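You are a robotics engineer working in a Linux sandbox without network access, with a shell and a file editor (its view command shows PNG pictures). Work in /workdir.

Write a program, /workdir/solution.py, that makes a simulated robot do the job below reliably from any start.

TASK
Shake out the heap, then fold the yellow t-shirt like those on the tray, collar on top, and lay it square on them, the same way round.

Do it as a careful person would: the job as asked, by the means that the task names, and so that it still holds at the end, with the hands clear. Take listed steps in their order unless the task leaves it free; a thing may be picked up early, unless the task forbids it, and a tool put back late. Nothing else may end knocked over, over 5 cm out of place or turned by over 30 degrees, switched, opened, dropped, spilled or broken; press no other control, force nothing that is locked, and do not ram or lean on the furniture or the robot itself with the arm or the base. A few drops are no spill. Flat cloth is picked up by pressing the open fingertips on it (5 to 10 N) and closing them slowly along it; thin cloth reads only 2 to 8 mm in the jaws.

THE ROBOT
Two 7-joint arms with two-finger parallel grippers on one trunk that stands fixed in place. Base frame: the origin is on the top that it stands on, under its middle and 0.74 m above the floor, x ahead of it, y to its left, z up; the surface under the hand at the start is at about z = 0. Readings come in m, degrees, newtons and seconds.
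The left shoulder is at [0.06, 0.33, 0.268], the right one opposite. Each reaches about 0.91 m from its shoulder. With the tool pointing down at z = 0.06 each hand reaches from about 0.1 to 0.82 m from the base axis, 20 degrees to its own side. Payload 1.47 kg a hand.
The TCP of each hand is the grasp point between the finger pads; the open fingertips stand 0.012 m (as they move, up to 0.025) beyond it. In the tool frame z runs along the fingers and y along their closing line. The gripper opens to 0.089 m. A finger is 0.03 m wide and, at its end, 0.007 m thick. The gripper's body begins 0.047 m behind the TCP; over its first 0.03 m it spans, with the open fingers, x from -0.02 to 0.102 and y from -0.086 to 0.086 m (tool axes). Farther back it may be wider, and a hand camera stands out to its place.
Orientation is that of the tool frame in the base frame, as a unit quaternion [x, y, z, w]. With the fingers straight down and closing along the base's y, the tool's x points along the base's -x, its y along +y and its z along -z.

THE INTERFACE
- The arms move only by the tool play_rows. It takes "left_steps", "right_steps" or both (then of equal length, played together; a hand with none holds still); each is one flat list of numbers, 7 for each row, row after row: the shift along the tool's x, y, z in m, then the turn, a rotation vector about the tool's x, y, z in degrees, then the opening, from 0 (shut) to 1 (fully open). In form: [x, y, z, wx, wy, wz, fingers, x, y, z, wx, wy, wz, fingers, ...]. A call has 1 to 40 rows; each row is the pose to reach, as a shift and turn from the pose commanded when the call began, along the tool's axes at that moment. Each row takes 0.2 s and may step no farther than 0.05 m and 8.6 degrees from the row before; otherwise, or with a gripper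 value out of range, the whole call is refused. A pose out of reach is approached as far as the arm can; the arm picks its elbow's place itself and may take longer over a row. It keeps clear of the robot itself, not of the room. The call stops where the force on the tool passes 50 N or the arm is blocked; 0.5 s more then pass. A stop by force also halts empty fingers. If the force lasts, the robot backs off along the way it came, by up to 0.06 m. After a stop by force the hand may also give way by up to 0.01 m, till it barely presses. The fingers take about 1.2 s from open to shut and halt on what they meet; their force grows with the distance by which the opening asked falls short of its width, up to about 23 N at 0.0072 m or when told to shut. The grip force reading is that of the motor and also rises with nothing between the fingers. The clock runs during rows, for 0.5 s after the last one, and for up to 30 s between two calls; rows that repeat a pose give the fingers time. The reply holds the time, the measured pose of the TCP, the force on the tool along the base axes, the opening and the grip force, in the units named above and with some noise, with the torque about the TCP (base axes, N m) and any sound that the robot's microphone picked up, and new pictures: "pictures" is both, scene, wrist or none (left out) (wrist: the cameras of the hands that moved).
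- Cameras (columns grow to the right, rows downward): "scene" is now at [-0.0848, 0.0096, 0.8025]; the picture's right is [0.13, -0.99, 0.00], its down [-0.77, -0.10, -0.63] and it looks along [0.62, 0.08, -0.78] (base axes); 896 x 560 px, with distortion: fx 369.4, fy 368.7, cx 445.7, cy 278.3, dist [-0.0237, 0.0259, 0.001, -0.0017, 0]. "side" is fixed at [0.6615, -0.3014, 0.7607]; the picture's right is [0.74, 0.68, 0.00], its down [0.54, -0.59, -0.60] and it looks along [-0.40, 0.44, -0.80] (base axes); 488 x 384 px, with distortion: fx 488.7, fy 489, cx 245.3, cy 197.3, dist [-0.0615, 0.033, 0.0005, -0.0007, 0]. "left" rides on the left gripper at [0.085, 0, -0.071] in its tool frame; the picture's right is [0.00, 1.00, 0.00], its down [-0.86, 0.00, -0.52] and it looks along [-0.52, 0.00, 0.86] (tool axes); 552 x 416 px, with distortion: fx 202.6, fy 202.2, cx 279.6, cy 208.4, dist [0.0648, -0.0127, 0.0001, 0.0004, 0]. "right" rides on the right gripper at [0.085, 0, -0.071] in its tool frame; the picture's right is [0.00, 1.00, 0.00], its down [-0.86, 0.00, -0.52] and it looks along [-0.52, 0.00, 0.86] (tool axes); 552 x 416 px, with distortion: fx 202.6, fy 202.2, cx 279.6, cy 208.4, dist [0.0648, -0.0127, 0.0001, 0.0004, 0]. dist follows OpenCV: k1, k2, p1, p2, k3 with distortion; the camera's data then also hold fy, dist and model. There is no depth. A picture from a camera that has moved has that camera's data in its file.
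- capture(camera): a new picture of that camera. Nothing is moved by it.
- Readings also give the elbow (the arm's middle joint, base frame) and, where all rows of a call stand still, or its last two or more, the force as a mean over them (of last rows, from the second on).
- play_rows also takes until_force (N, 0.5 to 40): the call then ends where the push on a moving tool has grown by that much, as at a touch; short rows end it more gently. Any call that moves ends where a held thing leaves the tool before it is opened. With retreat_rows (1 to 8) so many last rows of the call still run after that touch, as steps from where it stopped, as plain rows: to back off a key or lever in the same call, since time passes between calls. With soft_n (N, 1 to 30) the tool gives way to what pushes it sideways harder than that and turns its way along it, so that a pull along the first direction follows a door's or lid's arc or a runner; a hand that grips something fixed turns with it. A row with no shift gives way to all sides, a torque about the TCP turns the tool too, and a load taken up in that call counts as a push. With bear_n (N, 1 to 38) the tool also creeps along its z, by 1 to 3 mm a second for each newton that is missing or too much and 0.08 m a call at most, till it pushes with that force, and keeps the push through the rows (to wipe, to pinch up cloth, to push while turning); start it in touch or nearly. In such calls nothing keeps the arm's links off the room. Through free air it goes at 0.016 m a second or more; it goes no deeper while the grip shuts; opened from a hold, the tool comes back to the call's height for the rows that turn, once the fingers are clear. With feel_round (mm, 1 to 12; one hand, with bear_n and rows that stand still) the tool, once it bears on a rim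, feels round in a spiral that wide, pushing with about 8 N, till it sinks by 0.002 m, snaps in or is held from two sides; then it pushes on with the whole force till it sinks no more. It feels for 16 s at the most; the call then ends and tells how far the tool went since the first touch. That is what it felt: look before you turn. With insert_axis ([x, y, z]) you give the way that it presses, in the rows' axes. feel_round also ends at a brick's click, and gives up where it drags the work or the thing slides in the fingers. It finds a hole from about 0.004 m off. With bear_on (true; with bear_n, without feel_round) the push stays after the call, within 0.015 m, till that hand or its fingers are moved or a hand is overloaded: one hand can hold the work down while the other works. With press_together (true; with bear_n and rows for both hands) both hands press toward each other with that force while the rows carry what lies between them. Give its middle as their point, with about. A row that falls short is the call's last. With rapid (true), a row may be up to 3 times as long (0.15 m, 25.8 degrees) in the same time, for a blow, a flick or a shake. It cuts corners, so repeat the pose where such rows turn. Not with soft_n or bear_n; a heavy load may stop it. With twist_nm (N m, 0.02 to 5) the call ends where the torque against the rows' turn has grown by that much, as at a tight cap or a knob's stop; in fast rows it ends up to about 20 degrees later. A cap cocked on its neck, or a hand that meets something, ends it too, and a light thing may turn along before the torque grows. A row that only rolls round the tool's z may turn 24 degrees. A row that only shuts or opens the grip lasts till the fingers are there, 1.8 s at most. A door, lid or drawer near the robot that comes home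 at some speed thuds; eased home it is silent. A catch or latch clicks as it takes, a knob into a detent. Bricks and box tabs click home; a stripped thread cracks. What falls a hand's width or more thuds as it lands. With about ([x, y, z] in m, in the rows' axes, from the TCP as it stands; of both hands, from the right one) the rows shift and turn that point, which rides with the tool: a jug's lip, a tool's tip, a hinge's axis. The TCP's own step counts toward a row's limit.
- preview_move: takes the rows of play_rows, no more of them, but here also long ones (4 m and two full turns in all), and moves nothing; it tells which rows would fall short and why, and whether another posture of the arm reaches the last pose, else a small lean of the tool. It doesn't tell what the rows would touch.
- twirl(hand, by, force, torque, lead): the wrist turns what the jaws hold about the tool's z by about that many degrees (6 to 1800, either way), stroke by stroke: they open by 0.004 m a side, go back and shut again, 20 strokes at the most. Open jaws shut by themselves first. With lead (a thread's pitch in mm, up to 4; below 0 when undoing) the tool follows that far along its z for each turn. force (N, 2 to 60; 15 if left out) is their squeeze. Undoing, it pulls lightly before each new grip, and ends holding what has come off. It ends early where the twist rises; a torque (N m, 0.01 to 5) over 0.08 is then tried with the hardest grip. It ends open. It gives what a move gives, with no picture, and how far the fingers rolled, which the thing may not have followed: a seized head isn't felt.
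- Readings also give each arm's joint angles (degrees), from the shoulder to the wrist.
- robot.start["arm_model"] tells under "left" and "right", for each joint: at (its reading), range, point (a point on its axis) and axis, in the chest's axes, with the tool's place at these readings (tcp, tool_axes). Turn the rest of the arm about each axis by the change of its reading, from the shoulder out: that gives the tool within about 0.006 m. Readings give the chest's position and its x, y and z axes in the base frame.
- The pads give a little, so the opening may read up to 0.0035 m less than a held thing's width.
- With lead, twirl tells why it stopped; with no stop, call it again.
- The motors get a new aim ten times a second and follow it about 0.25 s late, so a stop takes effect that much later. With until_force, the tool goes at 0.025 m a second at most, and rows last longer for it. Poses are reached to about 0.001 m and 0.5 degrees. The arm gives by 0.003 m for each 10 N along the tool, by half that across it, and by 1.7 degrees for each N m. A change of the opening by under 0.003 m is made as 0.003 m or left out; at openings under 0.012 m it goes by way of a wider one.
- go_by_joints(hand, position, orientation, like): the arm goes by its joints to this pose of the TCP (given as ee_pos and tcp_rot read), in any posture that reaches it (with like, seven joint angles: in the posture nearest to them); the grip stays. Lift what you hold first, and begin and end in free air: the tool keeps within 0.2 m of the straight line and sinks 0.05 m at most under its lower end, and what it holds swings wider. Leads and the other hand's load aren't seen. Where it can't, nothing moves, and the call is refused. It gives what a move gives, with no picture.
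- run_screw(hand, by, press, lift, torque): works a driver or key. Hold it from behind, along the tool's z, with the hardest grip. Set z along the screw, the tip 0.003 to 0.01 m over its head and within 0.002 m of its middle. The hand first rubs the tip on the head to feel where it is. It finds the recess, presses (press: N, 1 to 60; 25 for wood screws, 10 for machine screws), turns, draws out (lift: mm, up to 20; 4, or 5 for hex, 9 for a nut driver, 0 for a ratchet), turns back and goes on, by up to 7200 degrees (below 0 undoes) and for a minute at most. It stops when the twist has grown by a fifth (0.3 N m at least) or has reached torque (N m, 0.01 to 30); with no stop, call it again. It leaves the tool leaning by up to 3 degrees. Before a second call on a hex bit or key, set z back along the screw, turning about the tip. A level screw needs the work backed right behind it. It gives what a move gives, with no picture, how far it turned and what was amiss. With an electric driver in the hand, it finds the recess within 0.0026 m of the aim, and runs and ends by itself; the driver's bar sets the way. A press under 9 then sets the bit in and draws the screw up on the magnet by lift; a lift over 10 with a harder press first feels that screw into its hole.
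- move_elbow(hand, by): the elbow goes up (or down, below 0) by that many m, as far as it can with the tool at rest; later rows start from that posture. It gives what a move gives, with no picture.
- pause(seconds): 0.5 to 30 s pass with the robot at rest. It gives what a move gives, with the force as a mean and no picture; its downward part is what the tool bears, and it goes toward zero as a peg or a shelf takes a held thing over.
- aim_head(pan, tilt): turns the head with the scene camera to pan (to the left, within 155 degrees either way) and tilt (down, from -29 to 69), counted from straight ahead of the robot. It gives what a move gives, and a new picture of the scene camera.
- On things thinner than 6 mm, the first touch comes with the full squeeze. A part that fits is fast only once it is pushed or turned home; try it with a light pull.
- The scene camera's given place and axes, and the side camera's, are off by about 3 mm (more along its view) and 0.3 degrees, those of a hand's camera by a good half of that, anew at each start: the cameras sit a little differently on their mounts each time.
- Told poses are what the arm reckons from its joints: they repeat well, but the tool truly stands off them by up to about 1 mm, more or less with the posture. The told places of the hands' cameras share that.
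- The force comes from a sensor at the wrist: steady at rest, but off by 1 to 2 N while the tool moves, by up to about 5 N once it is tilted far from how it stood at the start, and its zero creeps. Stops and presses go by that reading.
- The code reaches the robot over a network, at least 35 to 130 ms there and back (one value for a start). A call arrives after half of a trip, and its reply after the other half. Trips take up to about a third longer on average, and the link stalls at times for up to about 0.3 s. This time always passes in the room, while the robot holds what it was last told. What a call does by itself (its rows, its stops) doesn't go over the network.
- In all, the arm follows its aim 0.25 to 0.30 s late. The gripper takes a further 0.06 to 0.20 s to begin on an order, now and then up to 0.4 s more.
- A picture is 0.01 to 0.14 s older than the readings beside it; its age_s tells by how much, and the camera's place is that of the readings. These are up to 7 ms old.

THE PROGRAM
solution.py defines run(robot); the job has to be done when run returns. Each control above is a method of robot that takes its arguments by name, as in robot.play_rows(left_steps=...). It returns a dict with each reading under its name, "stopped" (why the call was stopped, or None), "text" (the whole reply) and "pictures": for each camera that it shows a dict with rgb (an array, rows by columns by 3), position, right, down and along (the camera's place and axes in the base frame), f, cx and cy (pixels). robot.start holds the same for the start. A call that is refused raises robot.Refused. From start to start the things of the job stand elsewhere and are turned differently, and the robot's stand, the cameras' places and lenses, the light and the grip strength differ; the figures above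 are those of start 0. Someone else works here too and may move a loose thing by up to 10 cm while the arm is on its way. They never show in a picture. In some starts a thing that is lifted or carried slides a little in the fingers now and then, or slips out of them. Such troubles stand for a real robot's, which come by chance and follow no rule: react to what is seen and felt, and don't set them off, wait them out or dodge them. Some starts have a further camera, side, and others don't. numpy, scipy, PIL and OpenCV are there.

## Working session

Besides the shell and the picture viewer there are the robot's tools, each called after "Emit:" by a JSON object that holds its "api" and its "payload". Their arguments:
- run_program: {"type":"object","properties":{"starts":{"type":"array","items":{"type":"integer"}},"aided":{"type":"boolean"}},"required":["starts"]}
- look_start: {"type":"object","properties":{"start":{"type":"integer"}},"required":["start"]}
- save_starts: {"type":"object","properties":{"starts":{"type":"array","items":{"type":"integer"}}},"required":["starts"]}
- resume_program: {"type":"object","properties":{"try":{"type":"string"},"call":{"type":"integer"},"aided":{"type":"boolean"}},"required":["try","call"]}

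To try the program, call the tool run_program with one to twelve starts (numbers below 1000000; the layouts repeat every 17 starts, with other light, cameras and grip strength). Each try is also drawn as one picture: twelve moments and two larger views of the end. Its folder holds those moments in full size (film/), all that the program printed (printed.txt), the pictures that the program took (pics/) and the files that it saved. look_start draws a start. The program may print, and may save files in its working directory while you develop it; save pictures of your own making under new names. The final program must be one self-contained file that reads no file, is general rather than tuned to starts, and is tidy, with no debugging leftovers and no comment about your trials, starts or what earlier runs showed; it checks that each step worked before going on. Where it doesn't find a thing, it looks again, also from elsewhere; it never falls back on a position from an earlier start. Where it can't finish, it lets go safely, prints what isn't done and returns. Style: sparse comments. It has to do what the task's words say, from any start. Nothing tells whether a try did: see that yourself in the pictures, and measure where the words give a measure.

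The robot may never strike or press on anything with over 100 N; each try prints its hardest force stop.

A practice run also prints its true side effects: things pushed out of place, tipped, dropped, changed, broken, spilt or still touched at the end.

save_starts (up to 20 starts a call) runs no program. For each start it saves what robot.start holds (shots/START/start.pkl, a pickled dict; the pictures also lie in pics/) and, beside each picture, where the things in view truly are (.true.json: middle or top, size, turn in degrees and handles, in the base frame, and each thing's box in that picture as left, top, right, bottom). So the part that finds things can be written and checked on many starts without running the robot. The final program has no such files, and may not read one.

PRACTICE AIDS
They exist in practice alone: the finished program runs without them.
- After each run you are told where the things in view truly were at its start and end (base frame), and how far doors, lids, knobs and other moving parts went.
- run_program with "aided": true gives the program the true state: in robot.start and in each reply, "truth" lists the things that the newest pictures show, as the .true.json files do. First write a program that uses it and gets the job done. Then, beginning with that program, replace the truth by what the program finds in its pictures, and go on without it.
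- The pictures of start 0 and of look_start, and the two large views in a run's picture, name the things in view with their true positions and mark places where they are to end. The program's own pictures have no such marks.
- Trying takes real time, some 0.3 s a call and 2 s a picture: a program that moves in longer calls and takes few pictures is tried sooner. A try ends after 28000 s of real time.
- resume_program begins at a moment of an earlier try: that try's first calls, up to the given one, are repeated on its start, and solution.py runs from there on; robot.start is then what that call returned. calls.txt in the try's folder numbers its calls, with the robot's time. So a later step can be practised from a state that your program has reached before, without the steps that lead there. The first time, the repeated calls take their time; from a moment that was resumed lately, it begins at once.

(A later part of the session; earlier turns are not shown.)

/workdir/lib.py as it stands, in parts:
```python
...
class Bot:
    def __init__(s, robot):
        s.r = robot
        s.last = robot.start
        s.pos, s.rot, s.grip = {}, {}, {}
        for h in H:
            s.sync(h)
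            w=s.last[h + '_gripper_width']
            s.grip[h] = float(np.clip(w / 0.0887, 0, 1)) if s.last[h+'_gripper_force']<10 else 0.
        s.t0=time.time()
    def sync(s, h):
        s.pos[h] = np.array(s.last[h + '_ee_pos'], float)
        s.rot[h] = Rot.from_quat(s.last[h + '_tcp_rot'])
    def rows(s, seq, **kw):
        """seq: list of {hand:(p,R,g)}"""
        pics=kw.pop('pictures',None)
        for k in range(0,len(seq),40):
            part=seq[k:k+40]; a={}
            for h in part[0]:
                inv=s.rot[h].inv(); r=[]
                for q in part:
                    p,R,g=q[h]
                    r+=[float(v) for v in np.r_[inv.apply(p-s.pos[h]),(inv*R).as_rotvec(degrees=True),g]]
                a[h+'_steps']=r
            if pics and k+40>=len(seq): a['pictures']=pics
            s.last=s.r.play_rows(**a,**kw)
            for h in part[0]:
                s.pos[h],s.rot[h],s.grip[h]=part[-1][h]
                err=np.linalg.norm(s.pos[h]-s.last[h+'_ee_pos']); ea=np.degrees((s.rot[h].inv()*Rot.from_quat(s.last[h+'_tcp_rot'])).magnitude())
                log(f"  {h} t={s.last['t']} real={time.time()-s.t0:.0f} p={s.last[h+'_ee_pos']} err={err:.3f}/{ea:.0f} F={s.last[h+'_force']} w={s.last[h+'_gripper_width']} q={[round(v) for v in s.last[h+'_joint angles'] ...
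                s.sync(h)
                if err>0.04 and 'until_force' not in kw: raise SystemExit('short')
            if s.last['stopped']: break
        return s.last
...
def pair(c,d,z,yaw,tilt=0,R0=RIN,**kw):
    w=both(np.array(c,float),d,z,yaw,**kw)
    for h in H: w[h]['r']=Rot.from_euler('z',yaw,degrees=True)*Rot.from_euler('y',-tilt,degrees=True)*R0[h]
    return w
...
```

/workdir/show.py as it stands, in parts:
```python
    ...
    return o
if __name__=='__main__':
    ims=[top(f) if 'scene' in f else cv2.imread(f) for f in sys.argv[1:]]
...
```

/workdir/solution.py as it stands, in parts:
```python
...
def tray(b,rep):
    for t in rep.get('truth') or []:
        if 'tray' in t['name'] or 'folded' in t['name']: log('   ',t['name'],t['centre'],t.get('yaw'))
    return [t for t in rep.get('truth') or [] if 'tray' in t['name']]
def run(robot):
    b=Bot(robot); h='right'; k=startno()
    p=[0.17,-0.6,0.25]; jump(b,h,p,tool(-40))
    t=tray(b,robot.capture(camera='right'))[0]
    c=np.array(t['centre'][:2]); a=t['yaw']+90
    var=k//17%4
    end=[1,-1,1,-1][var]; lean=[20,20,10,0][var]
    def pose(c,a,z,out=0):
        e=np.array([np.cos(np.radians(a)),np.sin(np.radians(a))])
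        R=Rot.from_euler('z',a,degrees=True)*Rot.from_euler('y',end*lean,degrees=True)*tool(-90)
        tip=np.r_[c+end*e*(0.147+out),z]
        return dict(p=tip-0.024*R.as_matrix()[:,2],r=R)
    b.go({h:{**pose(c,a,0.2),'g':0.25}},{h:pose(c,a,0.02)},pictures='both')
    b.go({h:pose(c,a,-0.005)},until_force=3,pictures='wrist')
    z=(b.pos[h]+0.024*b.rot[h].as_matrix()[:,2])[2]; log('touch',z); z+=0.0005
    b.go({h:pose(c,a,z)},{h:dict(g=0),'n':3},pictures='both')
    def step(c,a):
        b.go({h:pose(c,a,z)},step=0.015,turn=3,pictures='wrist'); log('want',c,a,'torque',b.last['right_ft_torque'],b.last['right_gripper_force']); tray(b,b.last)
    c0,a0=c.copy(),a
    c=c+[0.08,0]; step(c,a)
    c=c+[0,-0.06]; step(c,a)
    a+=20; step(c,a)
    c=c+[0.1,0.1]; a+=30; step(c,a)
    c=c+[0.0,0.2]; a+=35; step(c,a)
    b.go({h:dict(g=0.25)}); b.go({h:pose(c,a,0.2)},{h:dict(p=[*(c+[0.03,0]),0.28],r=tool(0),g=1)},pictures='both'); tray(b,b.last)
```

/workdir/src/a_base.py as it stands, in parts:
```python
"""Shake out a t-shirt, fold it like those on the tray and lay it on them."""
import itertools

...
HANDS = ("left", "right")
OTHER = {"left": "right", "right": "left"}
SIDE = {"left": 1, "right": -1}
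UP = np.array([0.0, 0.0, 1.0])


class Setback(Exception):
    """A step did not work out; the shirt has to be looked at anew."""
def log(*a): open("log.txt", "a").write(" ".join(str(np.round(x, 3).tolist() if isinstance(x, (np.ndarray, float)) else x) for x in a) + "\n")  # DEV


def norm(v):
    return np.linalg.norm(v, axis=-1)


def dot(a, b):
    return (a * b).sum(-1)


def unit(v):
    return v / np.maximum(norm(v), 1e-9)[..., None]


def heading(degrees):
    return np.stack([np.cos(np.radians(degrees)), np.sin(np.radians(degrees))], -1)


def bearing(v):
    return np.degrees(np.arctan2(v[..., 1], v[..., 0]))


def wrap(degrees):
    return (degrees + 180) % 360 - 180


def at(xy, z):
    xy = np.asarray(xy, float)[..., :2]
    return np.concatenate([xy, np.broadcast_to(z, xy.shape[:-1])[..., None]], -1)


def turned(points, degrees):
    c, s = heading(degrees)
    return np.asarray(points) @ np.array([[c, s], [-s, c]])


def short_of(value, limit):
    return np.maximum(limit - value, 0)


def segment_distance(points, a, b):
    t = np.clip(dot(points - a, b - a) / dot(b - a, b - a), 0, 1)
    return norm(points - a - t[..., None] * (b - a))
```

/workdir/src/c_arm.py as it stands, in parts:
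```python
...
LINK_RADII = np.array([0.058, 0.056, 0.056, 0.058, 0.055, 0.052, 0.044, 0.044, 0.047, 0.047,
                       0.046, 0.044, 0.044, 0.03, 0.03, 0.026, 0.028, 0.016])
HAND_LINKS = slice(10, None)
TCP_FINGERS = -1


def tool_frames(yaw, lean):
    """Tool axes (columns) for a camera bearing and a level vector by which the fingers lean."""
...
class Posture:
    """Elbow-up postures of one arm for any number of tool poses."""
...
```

View /workdir/pics/t.png

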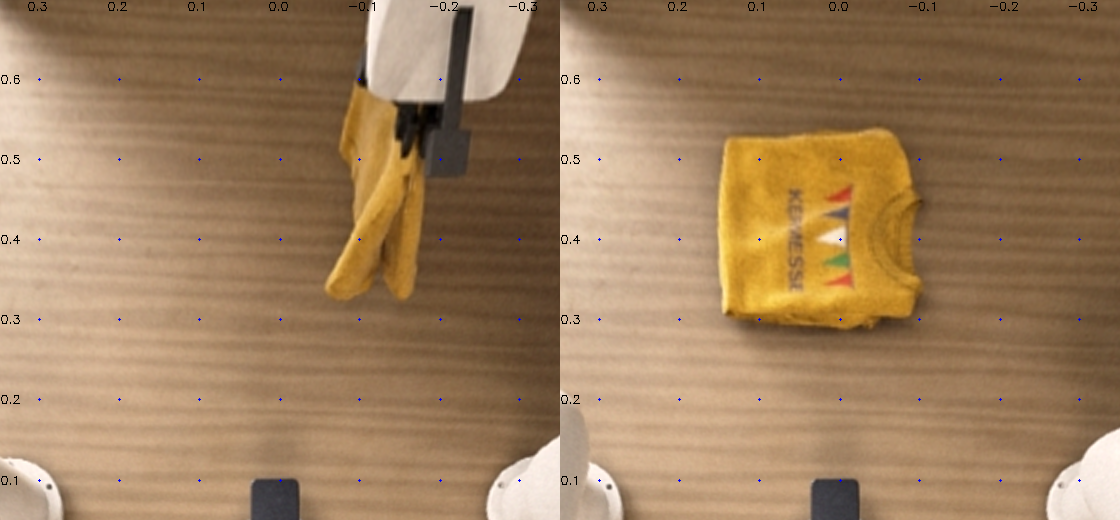

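```bash
cd /workdir && cat > src/d_room.py <<'E'


# ---------------------------------------------------------------- room

RAIL_DEPTH, RAIL_BOTTOM = 0.085, 0.375
HEAD_POST = np.array([[0, 0, 0], [-0.085, 0, 0.8]])
TRAY_HALF = np.array([0.15, 0.1225])


def strain(value, comfortable, limit):
    """0 while the value is comfortable, 1 at its limit."""
    return np.maximum((value - comfortable) / (limit - comfortable), 0)


def worst(*strains):
    return np.max(np.broadcast_arrays(*strains), axis=0)


def price(strains):
    return strains ** 2 + INFEASIBLE * (strains > 1)


def local(points, place):
    """Table points in the frame of a place (x, y, bearing)."""
    return turned(points[..., :2] - place[:2], -place[2])


def placed(points, places):
    """Points given in the frame of one or many places, on the table."""
    ahead = heading(places[..., None, 2])
    points = np.asarray(points, float)
    return places[..., None, :2] + points[..., :1] * ahead + points[..., 1:2] * ahead[..., ::-1] * [-1, 1]


def patch(back, front, half_width):
    """Points that cover a rectangle."""
    along = np.linspace(back, front, int((front - back) / 0.05) + 2)
    across = np.linspace(-half_width, half_width, int(half_width / 0.025) + 2)
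    return np.array(list(itertools.product(along, across)))


def box_distance(points, place, half):
    over = np.abs(local(points, place)) - half
    return norm(np.maximum(over, 0)) + np.minimum(over.max(-1), 0)


class Room:
    """The walls, the robot's own fixed parts and the tray."""

    def __init__(self, shoulders, facing, depth):
        self.shoulders, self.facing, self.depth = shoulders, facing, depth
        self.normal, self.rightward = heading(facing), heading(facing - 90)
        self.left_end = shoulders["left"][:2] @ self.rightward - 0.08
        self.right_end = 0.85
        self.tray = None
        self.tables = {}

    def azimuth(self, hand, points):
        return bearing(points[..., :2] - self.shoulders[hand][:2])

    def crowding(self, points, tray=True):
        """Strain of table points that something is to lie on."""
        sideways = points @ self.rightward
        gaps = [self.depth - points @ self.normal, self.right_end - sideways, sideways - self.left_end + 0.02,
                norm(points - [0.015, 0]) - 0.07, points[..., 0] + 0.3]
        gaps += [norm(points - shoulder[:2]) - 0.075 for shoulder in self.shoulders.values()]
        if tray and self.tray is not None:
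            gaps.append(box_distance(points, self.tray, TRAY_HALF) - 0.01)
        return strain(np.min(gaps, axis=0), 0.03, 0)

    def posture(self, hand, poses):
        axes = tool_frames(poses[..., 3], poses[..., 4:])
        return Posture(hand, self.shoulders[hand], poses[..., :3] - TIP * axes[..., 2], axes)

    def arm_strain(self, hand, posture, any_roll=False):
        links, joints = posture.links, posture.joints
        to_wall = self.depth - links[..., :2] @ self.normal
        gaps = np.min([
            to_wall, np.hypot(np.maximum(to_wall - RAIL_DEPTH, 0), short_of(links[..., 2], RAIL_BOTTOM)),
            self.right_end - links[..., :2] @ self.rightward, segment_distance(links, *HEAD_POST) - 0.05,
            norm(links - [0.045, 0, 0.09]) - 0.045], axis=0)
        grip = links[..., HAND_LINKS, :]
        own = [segment_distance(grip, at(s, 0), s) - 0.06 for s in self.shoulders.values()]
        own += [norm(grip - links[..., k:k + 1, :]) - LINK_RADII[k] for k in range(3)]
        gaps[..., HAND_LINKS] = np.minimum(gaps[..., HAND_LINKS], np.min(own, axis=0))
        gaps -= LINK_RADII
        if any_roll:
            gaps[..., ROLLING_LINKS] = 1
        return worst(
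            strain(gaps.min(-1), 0.04, 0.012), strain(posture.spare, 0.04, 0.012),
            strain(posture.radius, 0.12, 0.05), strain(np.abs(joints[..., 0]), 140, 165),
            strain(joints[..., 1], -80, -105), strain(joints[..., 3], 158, 173),
            strain(np.abs(joints[..., 4]), 70, 120), strain(joints[..., 5], 28, 12),
            0 if any_roll else strain(np.abs(joints[..., 6]), 120, 150))

    def effort(self, hand, tips):
        """A quick estimate of what it costs a hand to be at these points."""
        origin, cell = np.array([-0.3, -0.9, 0]), np.array([0.04, 0.04, 0.15])
        if hand not in self.tables:
            grid = origin + cell * np.moveaxis(np.indices((28, 36, 5)), 0, -1)
            best = np.full(grid.shape[:-1], 4.0)
            near = norm(grid - self.shoulders[hand]) < 0.9
            poses = np.zeros((near.sum(), len(LEANS), 6))
            poses[..., :3], poses[..., 4:] = grid[near][:, None], LEANS
            cost = self.arm_strain(hand, self.posture(hand, poses), True) ** 2 + (norm(LEANS) / 45) ** 2
            cost[(grid[near][:, None, 2] == 0) & (norm(LEANS) > 13)] = 4
            best[near] = np.minimum(cost.min(-1), 4)
            self.tables[hand] = best
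        index = np.moveaxis((tips - origin) / cell, -1, 0)
        return ndimage.map_coordinates(self.tables[hand], index, order=1, mode="nearest")
E
cat > src/e_plan.py <<'E'


# ---------------------------------------------------------------- planning

# A pose is the fingertips' x, y, z, the bearing of the hand's camera and the lean of the fingers.
# A waypoint adds how far the planner may change that lean, along and across the camera's bearing.
FIXED, ON_TABLE, SLIGHT, MODEST, FREE = (0, 0), (13, 0), (13, 13), (25, 25), (37, 37)


def waypoints(tips, yaw, leeway, lean=(0, 0)):
    tips = np.atleast_2d(tips)
    way = np.zeros((len(tips), 8))
    way[:, :3], way[:, 3], way[:, 4:6], way[:, 6:] = tips, yaw, lean, leeway
    return way


def staying(pose, count=1):
    return np.tile(np.r_[pose[:6], FIXED], (count, 1))


def subdivided(ways, step, turn):
    """The hands' ways in equally many short steps, and where their original points went."""
    changes = [np.diff(way, axis=0) for way in ways.values()]
    counts = np.max([np.maximum(norm(d[:, :3]) / step, (np.abs(d[:, 3]) + norm(d[:, 4:6])) / turn)
                     for d in changes], axis=0)
    marks = np.r_[0, np.cumsum(np.maximum(np.ceil(counts), 1))].astype(int)
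    steps = np.arange(marks[-1] + 1)
    return {hand: np.stack([np.interp(steps, marks, column) for column in way.T], -1)
            for hand, way in ways.items()}, marks


class Choices:
    """The leans that one hand may take at each of its waypoints, with their prices."""

    def __init__(self, room, hand, way):
        allowed = (np.abs(LEANS) <= way[:, None, 6:] + 1e-6).all(-1)
        point, lean = np.nonzero(allowed)
        poses = way[point, :6]
        poses[:, 4:] += placed(LEANS, at(0 * way[:, :2], way[:, 3]))[point, lean]
        posture = room.posture(hand, poses)
        cost = price(room.arm_strain(hand, posture)) + (norm(LEANS[lean]) / 45) ** 2
        self.poses, self.links, self.cost = [], [], []
        for k in range(len(way)):
            here = np.flatnonzero(point == k)
            here = here[cost[here] < cost[here].min() + INFEASIBLE / 2]
            self.poses.append(poses[here])
            self.links.append(posture.links[here].astype(np.float32))
            self.cost.append(cost[here])
        self.least = sum(c.min() for c in self.cost)

    def changes(self, k):
        swing = norm(self.poses[k - 1][:, None, 4:] - self.poses[k][:, 4:])
        return (swing / 35) ** 2 + 2 * (swing > 26)


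def arm_gap(left, right):
    """Least distance between the arms for each pair of their postures."""
    reach = [norm(links - links[:1]).max(0) + LINK_RADII for links in (left, right)]
    a, b = np.nonzero(norm(left[0][:, None] - right[0]) - reach[0][:, None] - reach[1] < 0.04)
    if not len(a):
        return np.ones((len(left), len(right)))
    p, q = left[:, a].transpose(1, 0, 2), right[:, b].transpose(1, 0, 2)
    squares = dot(p, p)[:, :, None] + dot(q, q)[:, None] - 2 * p @ q.transpose(0, 2, 1)
    return (np.sqrt(np.abs(squares)) - (LINK_RADII[a] + LINK_RADII[b]).astype(np.float32)[:, None, None]).min(0)


def best_leans(left, right):
    """The cheapest poses of both hands along their ways, by dynamic programming."""
    total, trail = 0, []
    for k in range(len(left.cost)):
        if k:
            by_left = total[:, None, :] + left.changes(k)[:, :, None]
            by_right = by_left.min(0)[:, :, None] + right.changes(k)
            trail.append((by_left.argmin(0), by_right.argmin(1)))
            total = by_right.min(1)
        near = strain(arm_gap(left.links[k], right.links[k]), 0.035, 0.008)
        total = total + left.cost[k][:, None] + right.cost[k] + price(near)
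    picks = [np.unravel_index(total.argmin(), total.shape)]
    for from_left, from_right in reversed(trail):
        i, j = picks[0]
        picks.insert(0, (from_left[i, from_right[i, j]], from_right[i, j]))
    return total.min(), {hand: np.array([poses[pick[n]] for poses, pick in zip(choices.poses, picks)])
                         for n, (hand, choices) in enumerate(zip(HANDS, (left, right)))}


class Plan:
    """Poses for both hands; each may be rolled by any of the given angles all along its way."""

    def __init__(self, room, ways, rolls=None):
        ways, self.marks = subdivided(ways, 0.09, 25)
        options = [[Choices(room, hand, ways[hand] + np.eye(8)[3] * roll) for roll in (rolls or {}).get(hand, [0])]
                   for hand in HANDS]
        self.cost, self.poses = np.inf, None
        for left, right in sorted(itertools.product(*options), key=lambda pair: pair[0].least + pair[1].least):
            if left.least + right.least < min(self.cost, np.inf if self.poses is None else INFEASIBLE):
                cost, poses = best_leans(left, right)
                if cost < self.cost:
                    self.cost, self.poses = cost, poses
        self.feasible = self.cost < INFEASIBLE

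    def pose(self, hand, key):
        return self.poses[hand][self.marks[key]]

    def leg(self, first, last):
        return {hand: poses[self.marks[first] + 1:self.marks[last] + 1] for hand, poses in self.poses.items()}


def travel_way(room, hand, start, goal):
    """Eight waypoints through free air: up, across and down, never winding the wrist through its stop."""
    share = np.linspace(0, 1, 6)[:, None]
    ends = np.array([start[:3], goal[:3]])
    if np.allclose(start, goal):
        return staying(start, 8)
    if norm(ends[0, :2] - ends[1, :2]) > 0.04:
        ends[:, 2] = np.maximum(ends[:, 2], TRAVEL_HEIGHT)
    tips = ends[0] + share * (ends[1] - ends[0])
    base, azimuths = room.shoulders[hand][:2], room.azimuth(hand, ends)
    if abs(azimuths[1] - azimuths[0]) > 60:
        radii = norm(ends[:, :2] - base)
        tips[:, :2] = base + (radii[0] + share * np.diff(radii)) * heading(azimuths[0] + share[:, 0] * np.diff(azimuths))
    rolls = wrap(np.array([start[3], goal[3]]) - azimuths)
    way = waypoints(np.vstack([start[:3], tips, goal[:3]]), 0, FREE)
    way[:, 3] = room.azimuth(hand, way) + rolls[0] + np.r_[0, share[:, 0], 1] * np.diff(rolls)
    way[:2, 4:], way[-2:, 4:] = np.r_[start[4:6], FIXED], np.r_[goal[4:6], FIXED]
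    way[1, 6:] = way[-2, 6:] = SLIGHT
    return way


def plan_travel(room, starts, goals):
    """Both hands at once where that is easy, else one after the other."""
    ways = {hand: travel_way(room, hand, starts[hand], goals.get(hand, starts[hand])) for hand in HANDS}
    plans = [Plan(room, ways)]
    for first in HANDS if len(goals) == 2 and not plans[0].feasible else ():
        second = OTHER[first]
        plans.append(Plan(room, {first: np.vstack([ways[first], staying(ways[first][-1], 7)]),
                                 second: np.vstack([staying(ways[second][0], 7), ways[second]])}))
    return min(plans, key=lambda plan: plan.cost)
E
python3 - <<'E'
import re
s=open('/workdir/src/c_arm.py').read()
s=s.replace('''HAND_LINKS = slice(10, None)
TCP_FINGERS = -1
''','''HAND_LINKS, ROLLING_LINKS = slice(10, None), slice(13, 17)
TIP = 0.024
LEANS = np.vstack([[0, 0]] + [size * heading(np.arange(n) * 360 / n) for size, n in ((12, 8), (24, 12), (36, 12))])
''')
open('/workdir/src/c_arm.py','w').write(s)
s=open('/workdir/src/a_base.py').read()
s=s.replace('''UP = np.array([0.0, 0.0, 1.0])
''','''UP = np.array([0.0, 0.0, 1.0])
INFEASIBLE = 200
TRAVEL_HEIGHT = 0.15
''')
open('/workdir/src/a_base.py','w').write(s)
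E
cat > src/f_arms.py <<'E'


# ---------------------------------------------------------------- moving

class Arms:
    """Plays planned poses on the robot and checks that they are reached."""

    def __init__(self, robot, room):
        self.robot, self.room, self.reading = robot, room, robot.start
        self.opening = {hand: 1.0 for hand in HANDS}
        self.rest = {hand: self.resting_pose(hand) for hand in HANDS}

    def resting_pose(self, hand):
        """Drawn in above the table, as far out of the head's view as the walls allow."""
        azimuths = SIDE[hand] * np.arange(10, -60, -5)
        tips = at(self.room.shoulders[hand][:2] + 0.21 * heading(azimuths), 0.28)
        poses = waypoints(tips, azimuths, FIXED)[:, :6]
        cost = price(self.room.arm_strain(hand, self.room.posture(hand, poses))) + 0.02 * np.arange(len(poses))
        return poses[cost.argmin()]

    def frame(self, hand):
        return np.array(self.reading[hand + "_ee_pos"], float), Rotation.from_quat(self.reading[hand + "_tcp_rot"])

    def pose(self, hand):
        tcp, rotation = self.frame(hand)
        x, _, z = rotation.as_matrix().T
        lean = unit(z[:2]) * np.degrees(np.arccos(np.clip(-z[2], -1, 1)))
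        along = tool_frames(0, lean).T @ x
        return np.r_[tcp + TIP * z, -bearing(along), lean]

    def poses(self):
        return {hand: self.pose(hand) for hand in HANDS}

    def holds(self, hand):
        return self.reading[hand + "_gripper_width"] > 0.0012

    def check_hold(self, hands):
        if not all(self.holds(hand) for hand in hands):
            raise Setback("the cloth is not in the fingers")

    def play(self, poses, step=0.045, linger=0, **options):
        """Goes through these poses; tells whether something stopped the hands."""
        ways = {}
        for hand, way in poses.items():
            way = np.vstack([self.pose(hand), np.atleast_2d(way)[:, :6]])
            way[0, 3] = way[1, 3] + wrap(way[0, 3] - way[1, 3])
            ways[hand] = way
        ways, _ = subdivided(ways, step, 8)
        ways = {hand: np.vstack([way[1:]] + [way[-1:]] * linger) for hand, way in ways.items()}
        for first in range(0, len(next(iter(ways.values()))), 40):
            part = {hand: way[first:first + 40] for hand, way in ways.items()}
            self.call(self.robot.play_rows, **{hand + "_steps": self.rows(hand, way) for hand, way in part.items()},
                      **options)
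            if "until_force" in options and self.reading["stopped"]:
                return True
            for hand, way in part.items():
                miss = self.pose(hand) - way[-1]
                if "bear_n" not in options and (norm(miss[:3]) > 0.025 or abs(wrap(miss[3])) + norm(miss[4:]) > 15):
                    log("short", hand, miss, self.reading["text"][:600])  # DEV
                    raise Setback(f"the {hand} hand did not get where it should")
        return False

    def rows(self, hand, way):
        tcp, rotation = self.frame(hand)
        axes = tool_frames(way[:, 3], way[:, 4:])
        shifts = rotation.inv().apply(way[:, :3] - TIP * axes[..., 2] - tcp)
        turns = (rotation.inv() * Rotation.from_matrix(axes)).as_rotvec(degrees=True)
        return np.c_[shifts, turns, np.broadcast_to(self.opening[hand], len(way))].ravel().tolist()

    def call(self, control, **arguments):
        try:
            self.reading = control(**arguments)
        except self.robot.Refused as refusal:
            raise Setback(f"a move was refused ({refusal})")
        for h in HANDS:  # DEV
            if h + "_steps" in arguments or arguments.get("hand") == h:  # DEV
                log("   ", h[0], self.reading["t"], np.round(self.pose(h)[:3], 3), self.pose(h)[3:].round().astype(int), "F", self.reading[h + "_force"], "w", self.reading[h + "_gripper_width"], [round(v) for v in self.reading[h + "_joint angles"]], (self.reading["stopped"] or "")[:90])  # DEV

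    def still_rows(self, openings, **options):
        steps = [value for opening in openings for value in [0.0] * 6 + [float(opening)]]
        self.call(self.robot.play_rows, **{hand + "_steps": steps for hand in options.pop("hands")}, **options)

    def set_opening(self, hands, opening):
        self.opening.update({hand: opening for hand in hands})
        self.still_rows([opening], hands=hands)

    def pinch(self, hands):
        """Presses the open fingertips on the cloth and closes them slowly along it."""
        opening = self.opening[hands[0]]
        self.opening.update({hand: 0.0 for hand in hands})
        self.still_rows([opening] * 3 + [opening / 2, 0], hands=hands, bear_n=7)

    def settle(self, hand, tolerance=14):
        """Brings the arm back to its elbow-up posture, from which it drifts as it moves."""
        wanted = self.room.posture(hand, self.pose(hand)).joints
        if np.abs(wanted - self.reading[hand + "_joint angles"]).max() > tolerance:
            tcp, rotation = self.frame(hand)
            self.call(self.robot.go_by_joints, hand=hand, position=tcp.tolist(),
                      orientation=rotation.as_quat().tolist(), like=wanted.tolist())

    def travel(self, goals, opening=None):
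        plan = plan_travel(self.room, self.poses(), goals)
        log("  travel", round(plan.cost, 1))  # DEV
        if opening is not None:
            self.opening.update({hand: opening for hand in goals})
        self.play({hand: plan.poses[hand][1:] for hand in goals})
        for hand in goals:
            self.settle(hand)

    def let_go(self, hands):
        """Opens just enough not to push the cloth about, and rises off it."""
        self.set_opening(hands, 0.35)
        self.play({hand: raised(self.pose(hand), 0.07) for hand in hands})

    def park(self, hands=HANDS):
        goals = {hand: self.rest[hand] for hand in hands if norm(self.pose(hand)[:3] - self.rest[hand][:3]) > 0.02}
        if goals:
            self.travel(goals)

    def shake(self, hands):
        top = {hand: self.pose(hand) for hand in hands}
        self.play({hand: [raised(pose, -0.12), pose] * 3 for hand, pose in top.items()}, step=0.14, linger=3, rapid=True)

    def stretch(self, widest):
        """Draws the hands apart till the cloth between them is taut; gives their distance."""
        def apart(gap):
            poses = self.poses()
            line = poses["left"][:3] - poses["right"][:3]
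            return {hand: pose + np.r_[SIDE[hand] * unit(line) * (gap - norm(line)) / 2, 0, 0, 0]
                    for hand, pose in poses.items()}

        if self.gap() < widest and self.play(apart(widest), step=0.02, until_force=2.5):
            self.play(apart(self.gap() - 0.01))
        return self.gap()

    def gap(self):
        return norm(self.pose("left")[:3] - self.pose("right")[:3])


def raised(pose, height):
    return pose + np.eye(6)[2] * height
E
cat > build.py <<'E'
import glob,sys,re
def build(final=False,tail=None,skip=()):
    s=''.join(open(f).read() for f in sorted(glob.glob('/workdir/src/*.py')) if not any(k in f for k in skip))
    if final:
        s=''.join(l for l in s.splitlines(True) if '# DEV' not in l); s=re.sub(r'\n{4,}','\n\n\n',s)
    if tail: s+='\n\n'+open(tail).read()
    return s
if __name__=='__main__':
    a=sys.argv[1:]
    open('/workdir/prog.py','w').write(build())
    if a: open('/workdir/solution.py','w').write(build(a[0]=='final',a[1] if len(a)>1 else None))
E
python3 build.py && cat > t1.py <<'E'
from prog import *
import time
sh={'left':np.array([0.06,0.33,0.268]),'right':np.array([0.06,-0.33,0.268])}
class R: start=None
for f,d in ((45,0.53),(0,0.525),(0,0.73)):
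    room=Room(sh,f,d); t=time.time(); a=Arms(R,room); print(a.rest)
    for h in HANDS: room.effort(h,np.array([[0.3,0,0.1]]))
    print(time.time()-t); t=time.time()
    p=plan_travel(room,a.rest,{'left':np.array([0.33,0.09,0.09,90,0,0]),'right':np.array([0.33,-0.09,0.09,-90,0,0])}); print(p.cost,len(p.poses['left']),time.time()-t)
E
python3 t1.py
```

```text
{'left': array([  0.25032464,   0.24125017,   0.28      , -25.        ,
         0.        ,   0.        ]), 'right': array([  0.26680963,  -0.36646612,   0.28      , -10.        ,
         0.        ,   0.        ])}
1.7470593452453613
1.319970956309174 8 0.006152153015136719
{'left': array([ 0.26680963,  0.36646612,  0.28      , 10.        ,  0.        ,
        0.        ]), 'right': array([  0.26680963,  -0.36646612,   0.28      , -10.        ,
         0.        ,   0.        ])}
1.592332363128662
0.923326875431533 8 0.005659341812133789
{'left': array([ 0.26680963,  0.36646612,  0.28      , 10.        ,  0.        ,
        0.        ]), 'right': array([  0.26680963,  -0.36646612,   0.28      , -10.        ,
         0.        ,   0.        ])}
1.479952335357666
0.923326875431533 8 0.006247043609619141
```

```bash
cd /workdir && cat > src/g_carry.py <<'E'


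# ---------------------------------------------------------------- carrying cloth

HOVER, PINCH, HANG = 0, 1, 7


def crossing(left, right):
    """Price of two hands standing behind each other, or on each other's side."""
    return strain(unit(left - right)[..., 1], 0.6, -0.6) ** 2


def pair_effort(room, points):
    """What it costs to pinch these pairs of table points, with whichever hand suits each."""
    return np.min([room.effort("left", at(points[..., k, :], 0)) + room.effort("right", at(points[..., 1 - k, :], 0))
                   + crossing(points[..., k, :], points[..., 1 - k, :]) for k in (0, 1)], axis=0)


def places_on_table(room):
    deep, wide, angle = np.meshgrid(room.depth - np.arange(0.03, 0.7, 0.02), np.arange(room.left_end, room.right_end, 0.04),
                                    room.facing + np.arange(-180, 180, 15), indexing="ij")
    centres = deep.reshape(-1, 1) * room.normal + wide.reshape(-1, 1) * room.rightward
    return at(centres, angle.ravel())[room.crowding(centres, tray=False) < 1]


class Carry:
    """Pinching the cloth at one or two points, letting it hang, and laying it down at a place.

    The profile lists distances ahead of that place and heights; ahead is the bearing, on the cloth
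    as it lies now, that is to point the way the hands move as they lay it.
    """

    def __init__(self, points, closings, ahead, profile, footprint, gap=None, height=0.008, rise=0.6, leeway=FREE):
        self.points, self.closings, self.ahead = np.atleast_2d(points), closings, ahead
        self.profile, self.footprint = np.array(profile, float), footprint
        self.height, self.rise, self.leeway = height, rise, leeway
        self.span = norm(self.points[0] - self.points[-1])
        self.gap = self.span if gap is None else gap
        self.start = np.r_[self.points.mean(0), ahead]
        self.sides = np.sign(local(self.points, self.start)[:, 1]) * (len(self.points) - 1)
        self.assignments = [HANDS, HANDS[::-1]] if len(self.points) == 2 else [(hand,) for hand in HANDS]

    def laying_tips(self, n, places, gap):
        across = np.full(len(self.profile), self.sides[n] * gap / 2)
        return at(placed(np.c_[self.profile[:, 0], across], places), self.profile[:, 1])

    def laying_way(self, n, place, gap):
        tips = self.laying_tips(n, place, gap)
        way = waypoints(np.vstack([tips, tips[-1] + 0.07 * UP]), 0, self.leeway)
        way[-2:, 6:] = np.minimum(self.leeway, MODEST)
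        return way

    def with_yaw(self, room, hand, way, yaw, turns):
        """Two hands turn with the cloth between them; a single one just keeps its wrist still."""
        if len(self.points) == 1:
            turns = room.azimuth(hand, way) - room.azimuth(hand, way[0])
        way[:, 3] = yaw + turns
        return way

    def plan(self, room, rest, hands, place):
        share = np.linspace(0, 1, HANG - PINCH)
        turns = wrap(place[2] - self.ahead) * np.clip((share - self.rise / 2) / (1 - self.rise / 2), 0, 1)
        hang = placed([[self.profile[0, 0], 0]], place)[0]
        middles = at(self.start[:2] + share[:, None] * (hang - self.start[:2]), self.ahead + turns)
        heights = np.interp(share, [0, self.rise], [self.height + 0.09, self.profile[0, 1]])
        ways = {}
        for n, hand in enumerate(hands):
            point = self.points[n]
            lifted = placed([[0, self.sides[n] * min(self.span, self.gap) / 2]], middles)[:, 0]
            way = np.vstack([waypoints([at(point, self.height + 0.08), at(point, self.height)], 0, ON_TABLE),
                             waypoints(at(lifted, heights), 0, self.leeway), self.laying_way(n, place, self.gap)])
            ways[hand] = self.with_yaw(room, hand, way, 90, np.r_[0, 0, turns, [turns[-1]] * (len(self.profile) + 1)])
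        rolls = {hand: np.r_[self.closings[n], np.add(self.closings[n], 180)] for n, hand in enumerate(hands)}
        return Plan(room, {hand: ways.get(hand, staying(rest[hand], len(way))) for hand in HANDS}, rolls)

    def plan_laying(self, room, poses, hands, place):
        gap = norm(poses[hands[0]][:3] - poses[hands[-1]][:3])
        ways = {hand: staying(pose, len(self.profile) + 2) for hand, pose in poses.items()}
        for n, hand in enumerate(hands):
            ways[hand][1:] = self.laying_way(n, place, gap)
            self.with_yaw(room, hand, ways[hand], poses[hand][3], 0)
        return Plan(room, ways)

    def estimates(self, room, hands, places):
        tips = {hand: self.laying_tips(n, places, self.gap) for n, hand in enumerate(hands)}
        cost = sum(room.effort(hand, tips[hand]).max(-1) + room.effort(hand, at(self.points[n:n + 1], 0))
                   for n, hand in enumerate(hands))
        if len(hands) == 2:
            cost += crossing(tips["left"][:, -1], tips["right"][:, -1]) + (wrap(places[:, 2] - self.ahead) / 100) ** 2
            cost += crossing(*(self.points[hands.index(hand)] for hand in HANDS))
        return cost + 0.5 * norm(places[:, :2] - self.start[:2])

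    def choose(self, room, rest, places, extra=0, follow_up=None, tries=24):
        """The hands, the place and the plan that suit best, or None."""
        extra = extra + price(room.crowding(placed(self.footprint, places)).max(-1))
        costs = np.array([self.estimates(room, hands, places) + extra for hands in self.assignments])
        found = []
        for _ in range(tries):
            which, k = np.unravel_index(costs.argmin(), costs.shape)
            if costs[which, k] >= INFEASIBLE or len(found) == 3:
                break
            hands, place = self.assignments[which], places[k]
            plan = self.plan(room, rest, hands, place)
            cost = plan.cost + (follow_up(place) if follow_up and plan.feasible else 0)
            if cost < INFEASIBLE:
                found.append(Choice(cost / len(plan.poses["left"]) + costs[which, k], self, hands, place, plan))
            likeness = np.exp(-(norm(places[:, :2] - place[:2]) / 0.06) ** 2 - (wrap(places[:, 2] - place[2]) / 20) ** 2)
            costs[which] += 0.8 * likeness + 0.05 * (cost >= INFEASIBLE)
            costs[which, k] = INFEASIBLE
        return cheapest(found)


Choice = collections.namedtuple("Choice", "cost carry hands place plan")


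def cheapest(choices):
    return min(filter(None, choices), key=lambda choice: choice.cost, default=None)


# ---------------------------------------------------------------- the tray by its rim

RIM, RIM_LEAN, RIM_HEIGHT = 0.1475, 18, 0.0065


def rim_way(trays, end, height):
    """A hand on the rim at one end of the tray, leaning away from the pile."""
    trays = np.atleast_2d(trays)
    tips = at(placed([[end * RIM, 0]], trays)[:, 0], height)
    return waypoints(tips, trays[:, 2] + 90, FIXED, -end * RIM_LEAN * heading(trays[:, 2]))


def tray_paths(start, goal):
    """Straight and bowed ways from one place to another."""
    share = np.linspace(0, 1, 9)[:, None]
    shift = np.r_[goal[:2] - start[:2], wrap(goal[2] - start[2])]
    for bow, pace in itertools.product((0, -0.15, 0.15, -0.3, 0.3, -0.45, 0.45), (1, 2, 0.5)):
        path = start + np.c_[share, share, share ** pace] * shift
        path[:, :2] += 4 * share * (1 - share) * bow * turned(shift[:2], 90)
        yield path, abs(bow) + 0.1 * abs(np.log(pace))


Haul = collections.namedtuple("Haul", "cost hand end path plan")


def plan_haul(room, rest, start, goal, keep_clear=None):
    """How to slide the tray from one place to another past everything else, or None."""
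    outline = patch(-TRAY_HALF[0], TRAY_HALF[0], TRAY_HALF[1])
    paths = []
    for path, cost in tray_paths(start, goal):
        tight = room.crowding(placed(outline, path), tray=False).max(-1)
        if keep_clear is not None:
            tight = np.maximum(tight, [strain(box_distance(keep_clear, place, TRAY_HALF).min(), 0.04, 0.012) for place in path])
        if tight.max() <= max(1, tight[0] + 0.2, tight[-1] + 0.2):
            paths.append((cost + (tight ** 2).mean(), path))
    hauls = []
    for cost, path in sorted(paths, key=lambda item: item[0])[:4]:
        for hand, end in itertools.product(HANDS, (1, -1)):
            way = np.vstack([rim_way(path[0], end, 0.11), rim_way(path, end, RIM_HEIGHT), rim_way(path[-1], end, 0.11)])
            if room.effort(hand, way[:, :3]).max() < 3.9:
                plan = Plan(room, {hand: way, OTHER[hand]: staying(rest[OTHER[hand]], len(way))}, {hand: [0, 180]})
                if plan.feasible:
                    hauls.append(Haul(cost + plan.cost / len(way), hand, end, path, plan))
    return cheapest(hauls)
E
sed -i 's/^import itertools$/import collections\nimport itertools/' src/a_base.py
python3 build.py && cat > t1.py <<'E'
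from prog import *
import time
sh={'left':np.array([0.06,0.33,0.268]),'right':np.array([0.06,-0.33,0.268])}
class R: start=None
room=Room(sh,0,0.73); a=Arms(R,room); room.tray=np.array([0.142,-0.545,2.])
pts=np.array([[0.325,0.135],[0.5,0.135]])
LAY=[(0.144,0.27),(0.144,0.236),(0.084,0.211),(-0.006,0.136),(-0.076,0.056),(-0.101,0.016)]
prof=[(-x,z+0.049) for x,z in LAY]
c=Carry(pts,[[90],[90]],90,prof,patch(-0.15,0.15,0.1225),rise=0.15,leeway=MODEST)
room.tray=None
P=places_on_table(room); print(len(P))
packet=placed(patch(-0.122,0.122,0.11),np.array([0.41,0.025,90]))
extra=np.array([price(strain(box_distance(packet,p,TRAY_HALF).min(),0.04,0.012)) for p in P])
t=time.time(); ch=c.choose(room,a.rest,P,extra); print(time.time()-t)
t=time.time(); ch=c.choose(room,a.rest,P,extra); print(time.time()-t,ch[:4],ch.plan.cost)
np.set_printoptions(precision=2,suppress=True,linewidth=150)
print(np.c_[ch.plan.poses['left'],ch.plan.poses['right']])
t=time.time(); h=plan_haul(room,a.rest,np.array([0.142,-0.545,2.]),ch.place+[0,0,180],packet); print(time.time()-t,h and h[:4])
E
python3 t1.py
```

```text
25152
2.0934157371520996
0.2645993232727051 (np.float64(1.1946357974219672), <prog.Carry object at 0x7f0a54da6cf0>, ('left', 'right'), array([ 0.38, -0.31, 30.  ])) 2.824998607687354
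[[  0.33   0.14   0.09 360.     0.     0.     0.5    0.14   0.09 360.   -12.     0.  ]
 [  0.33   0.14   0.01 360.     0.     0.     0.5    0.14   0.01 360.   -12.     0.  ]
 [  0.32   0.14   0.1  360.     0.     0.     0.5    0.14   0.1  360.   -12.     0.  ]
 [  0.31   0.1    0.17 357.3    0.     0.     0.49   0.1    0.17 357.3  -11.99   0.57]
 [  0.3    0.07   0.25 354.59   0.     0.     0.48   0.06   0.25 354.59 -11.95   1.13]
 [  0.29   0.04   0.32 351.89   0.     0.     0.47   0.02   0.32 351.89 -11.88   1.69]
 [  0.28   0.     0.32 345.41   0.     0.     0.45  -0.04   0.32 345.41 -11.61   3.02]
 [  0.27  -0.04   0.32 338.92   0.     0.     0.43  -0.1    0.32 338.92 -11.2    4.32]
 [  0.26  -0.08   0.32 332.43   0.     0.     0.41  -0.16   0.32 332.43 -10.64   5.55]
 [  0.25  -0.13   0.32 325.95   0.     0.     0.39  -0.22   0.32 325.95  -9.94   6.72]
 [  0.24  -0.17   0.32 319.46   0.     0.     0.37  -0.28   0.32 319.46  -9.12   7.8 ]
 [  0.23  -0.21   0.32 312.97   0.     0.     0.35  -0.34   0.32 312.97  -8.18   8.78]
 [  0.22  -0.26   0.32 306.49   7.14  -9.65   0.32  -0.4    0.32 306.49  -7.14   9.65]
 [  0.21  -0.31   0.32 300.     6.   -10.39   0.3   -0.46   0.32 300.    -6.    10.39]
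 [  0.21  -0.31   0.32 300.     6.   -10.39   0.3   -0.46   0.32 300.    -6.    10.39]
 [  0.21  -0.31   0.28 300.     6.   -10.39   0.3   -0.46   0.28 300.    -6.    10.39]
 [  0.26  -0.28   0.26 300.     6.   -10.39   0.35  -0.43   0.26 300.    -6.    10.39]
 [  0.3   -0.25   0.22 300.     0.     0.     0.39  -0.41   0.22 300.    -6.    10.39]
 [  0.34  -0.23   0.18 300.     0.     0.     0.43  -0.38   0.18 300.    -6.    10.39]
 [  0.37  -0.21   0.15 300.     0.     0.     0.46  -0.37   0.15 300.    -6.    10.39]
 [  0.4   -0.2    0.11 300.     0.     0.     0.49  -0.35   0.11 300.    -6.    10.39]
 [  0.42  -0.18   0.07 300.     0.     0.     0.51  -0.34   0.07 300.    -6.    10.39]
 [  0.42  -0.18   0.14 300.     0.     0.     0.51  -0.34   0.14 300.    -6.    10.39]]
0.04113602638244629 None
```

```bash
cd /workdir && python3 - <<'E'
s=open('src/d_room.py').read()
s=s.replace('''            best[near] = np.minimum(cost.min(-1), 4)
            self.tables[hand] = best
''','''            best[near] = np.minimum(cost.min(-1), 4)
            self.tables[hand] = best + strain(norm((grid - self.shoulders[OTHER[hand]])[..., :2]), 0.33, 0.15) ** 2
''')
open('src/d_room.py','w').write(s)
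E
cat > tail.py <<'E'
INSIDE=0.015
def run(robot):
    sh={'left':np.array([0.06,0.33,0.268]),'right':np.array([0.06,-0.33,0.268])}
    room=Room(sh,0,0.73); a=Arms(robot,room); tray=np.array([0.142,-0.545,2.])
    for h in HANDS: a.settle(h)
    a.park()
    pts=np.array([[0.325,0.146-INSIDE],[0.497,0.146-INSIDE]])
    LAY=[(0.144,0.27),(0.144,0.226),(0.084,0.201),(-0.006,0.126),(-0.076,0.05),(-0.101,0.016)]
    c=Carry(pts,[[90],[90]],90,[(-x,z+0.049) for x,z in LAY],patch(-0.15,0.15,0.1225),rise=0.15,leeway=MODEST,height=0.012)
    P=places_on_table(room)
    packet=placed(patch(-0.122,0.122,0.11),np.array([0.41,0.025,90]))
    P=P[abs(wrap(P[:,2]-180))<20]
    extra=np.array([price(strain(box_distance(packet,p,TRAY_HALF).min(),0.04,0.012)) for p in P])
    def haul(p): return plan_haul(room,a.rest,tray,p+[0,0,180],packet)
    ch=c.choose(room,a.rest,P,extra,lambda p:0 if haul(p) else INFEASIBLE)
    h=haul(ch.place); log(ch.cost,ch.hands,ch.place,h.hand,h.end,h.cost)
    a.travel({h.hand:h.plan.pose(h.hand,0)},0.25)
    a.play({h.hand:h.plan.leg(0,1)[h.hand]},step=0.03); robot.capture(camera=h.hand)
    a.set_opening([h.hand],0)
    a.play({h.hand:h.plan.leg(1,9)[h.hand]},step=0.025)
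    a.set_opening([h.hand],0.25)
    a.play({h.hand:h.plan.leg(9,10)[h.hand]})
    a.park(); robot.capture(camera='scene')
    a.travel({h:ch.plan.pose(h,HOVER) for h in HANDS},0.45)
    a.play(ch.plan.leg(HOVER,PINCH)); a.pinch(HANDS); robot.capture(camera='side')
    a.play(ch.plan.leg(PINCH,HANG),linger=2,pictures='scene'); robot.capture(camera='side')
    p=c.plan_laying(room,a.poses(),ch.hands,ch.place)
    a.play(p.leg(0,len(LAY)),step=0.03); robot.capture(camera='side')
    a.let_go(HANDS); a.park(); r=robot.capture(camera='scene'); log(r['truth']); robot.capture(camera='side')
E
python3 build.py dev tail.py
```

```text
(no output)
```

Emit:
{"api": "resume_program", "payload": {"try": "016_start103", "call": 76, "aided": true}}

```text
start 103: the program ran to its end; ended at 265 s after 30 calls; force stops 0; side effects: tee tray was pushed out of place; picture: runs/020_start103/film.png
truly, at the start (base frame, m): yellow t-shirt middle [0.571, -0.273, 0.038], its own corners (two of the hem, then the upper outer ends) [[0.651, -0.302, 0.002], [0.561, -0.299, 0.002], [0.576, -0.172, 0.001], [0.611, -0.359, 0.001]], the middle of its top edge [0.497, -0.195, 0.001], 17% lying open; tea towel middle [0.684, -0.399, 0.635], its own corners [[0.69, -0.611, 0.483], [0.699, -0.195, 0.475], [0.674, -0.193, 0.481], [0.667, -0.595, 0.47]], 6% lying open
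truly, at the end (base frame, m): yellow t-shirt middle [0.353, -0.281, 0.06], its own corners (two of the hem, then the upper outer ends) [[0.486, -0.188, 0.047], [0.433, -0.399, 0.04], [0.394, -0.338, 0.055], [0.396, -0.276, 0.059]], the middle of its top edge [0.467, -0.325, 0.05], 32% lying open; folded yellow t-shirt middle [0.356, -0.273, 0.039], turned -103.0 degrees; folded yellow t-shirt middle [0.366, -0.276, 0.018], turned -106.0 degrees; cream parts tray middle [0.362, -0.272, 0.006], turned -104.0 degrees
```

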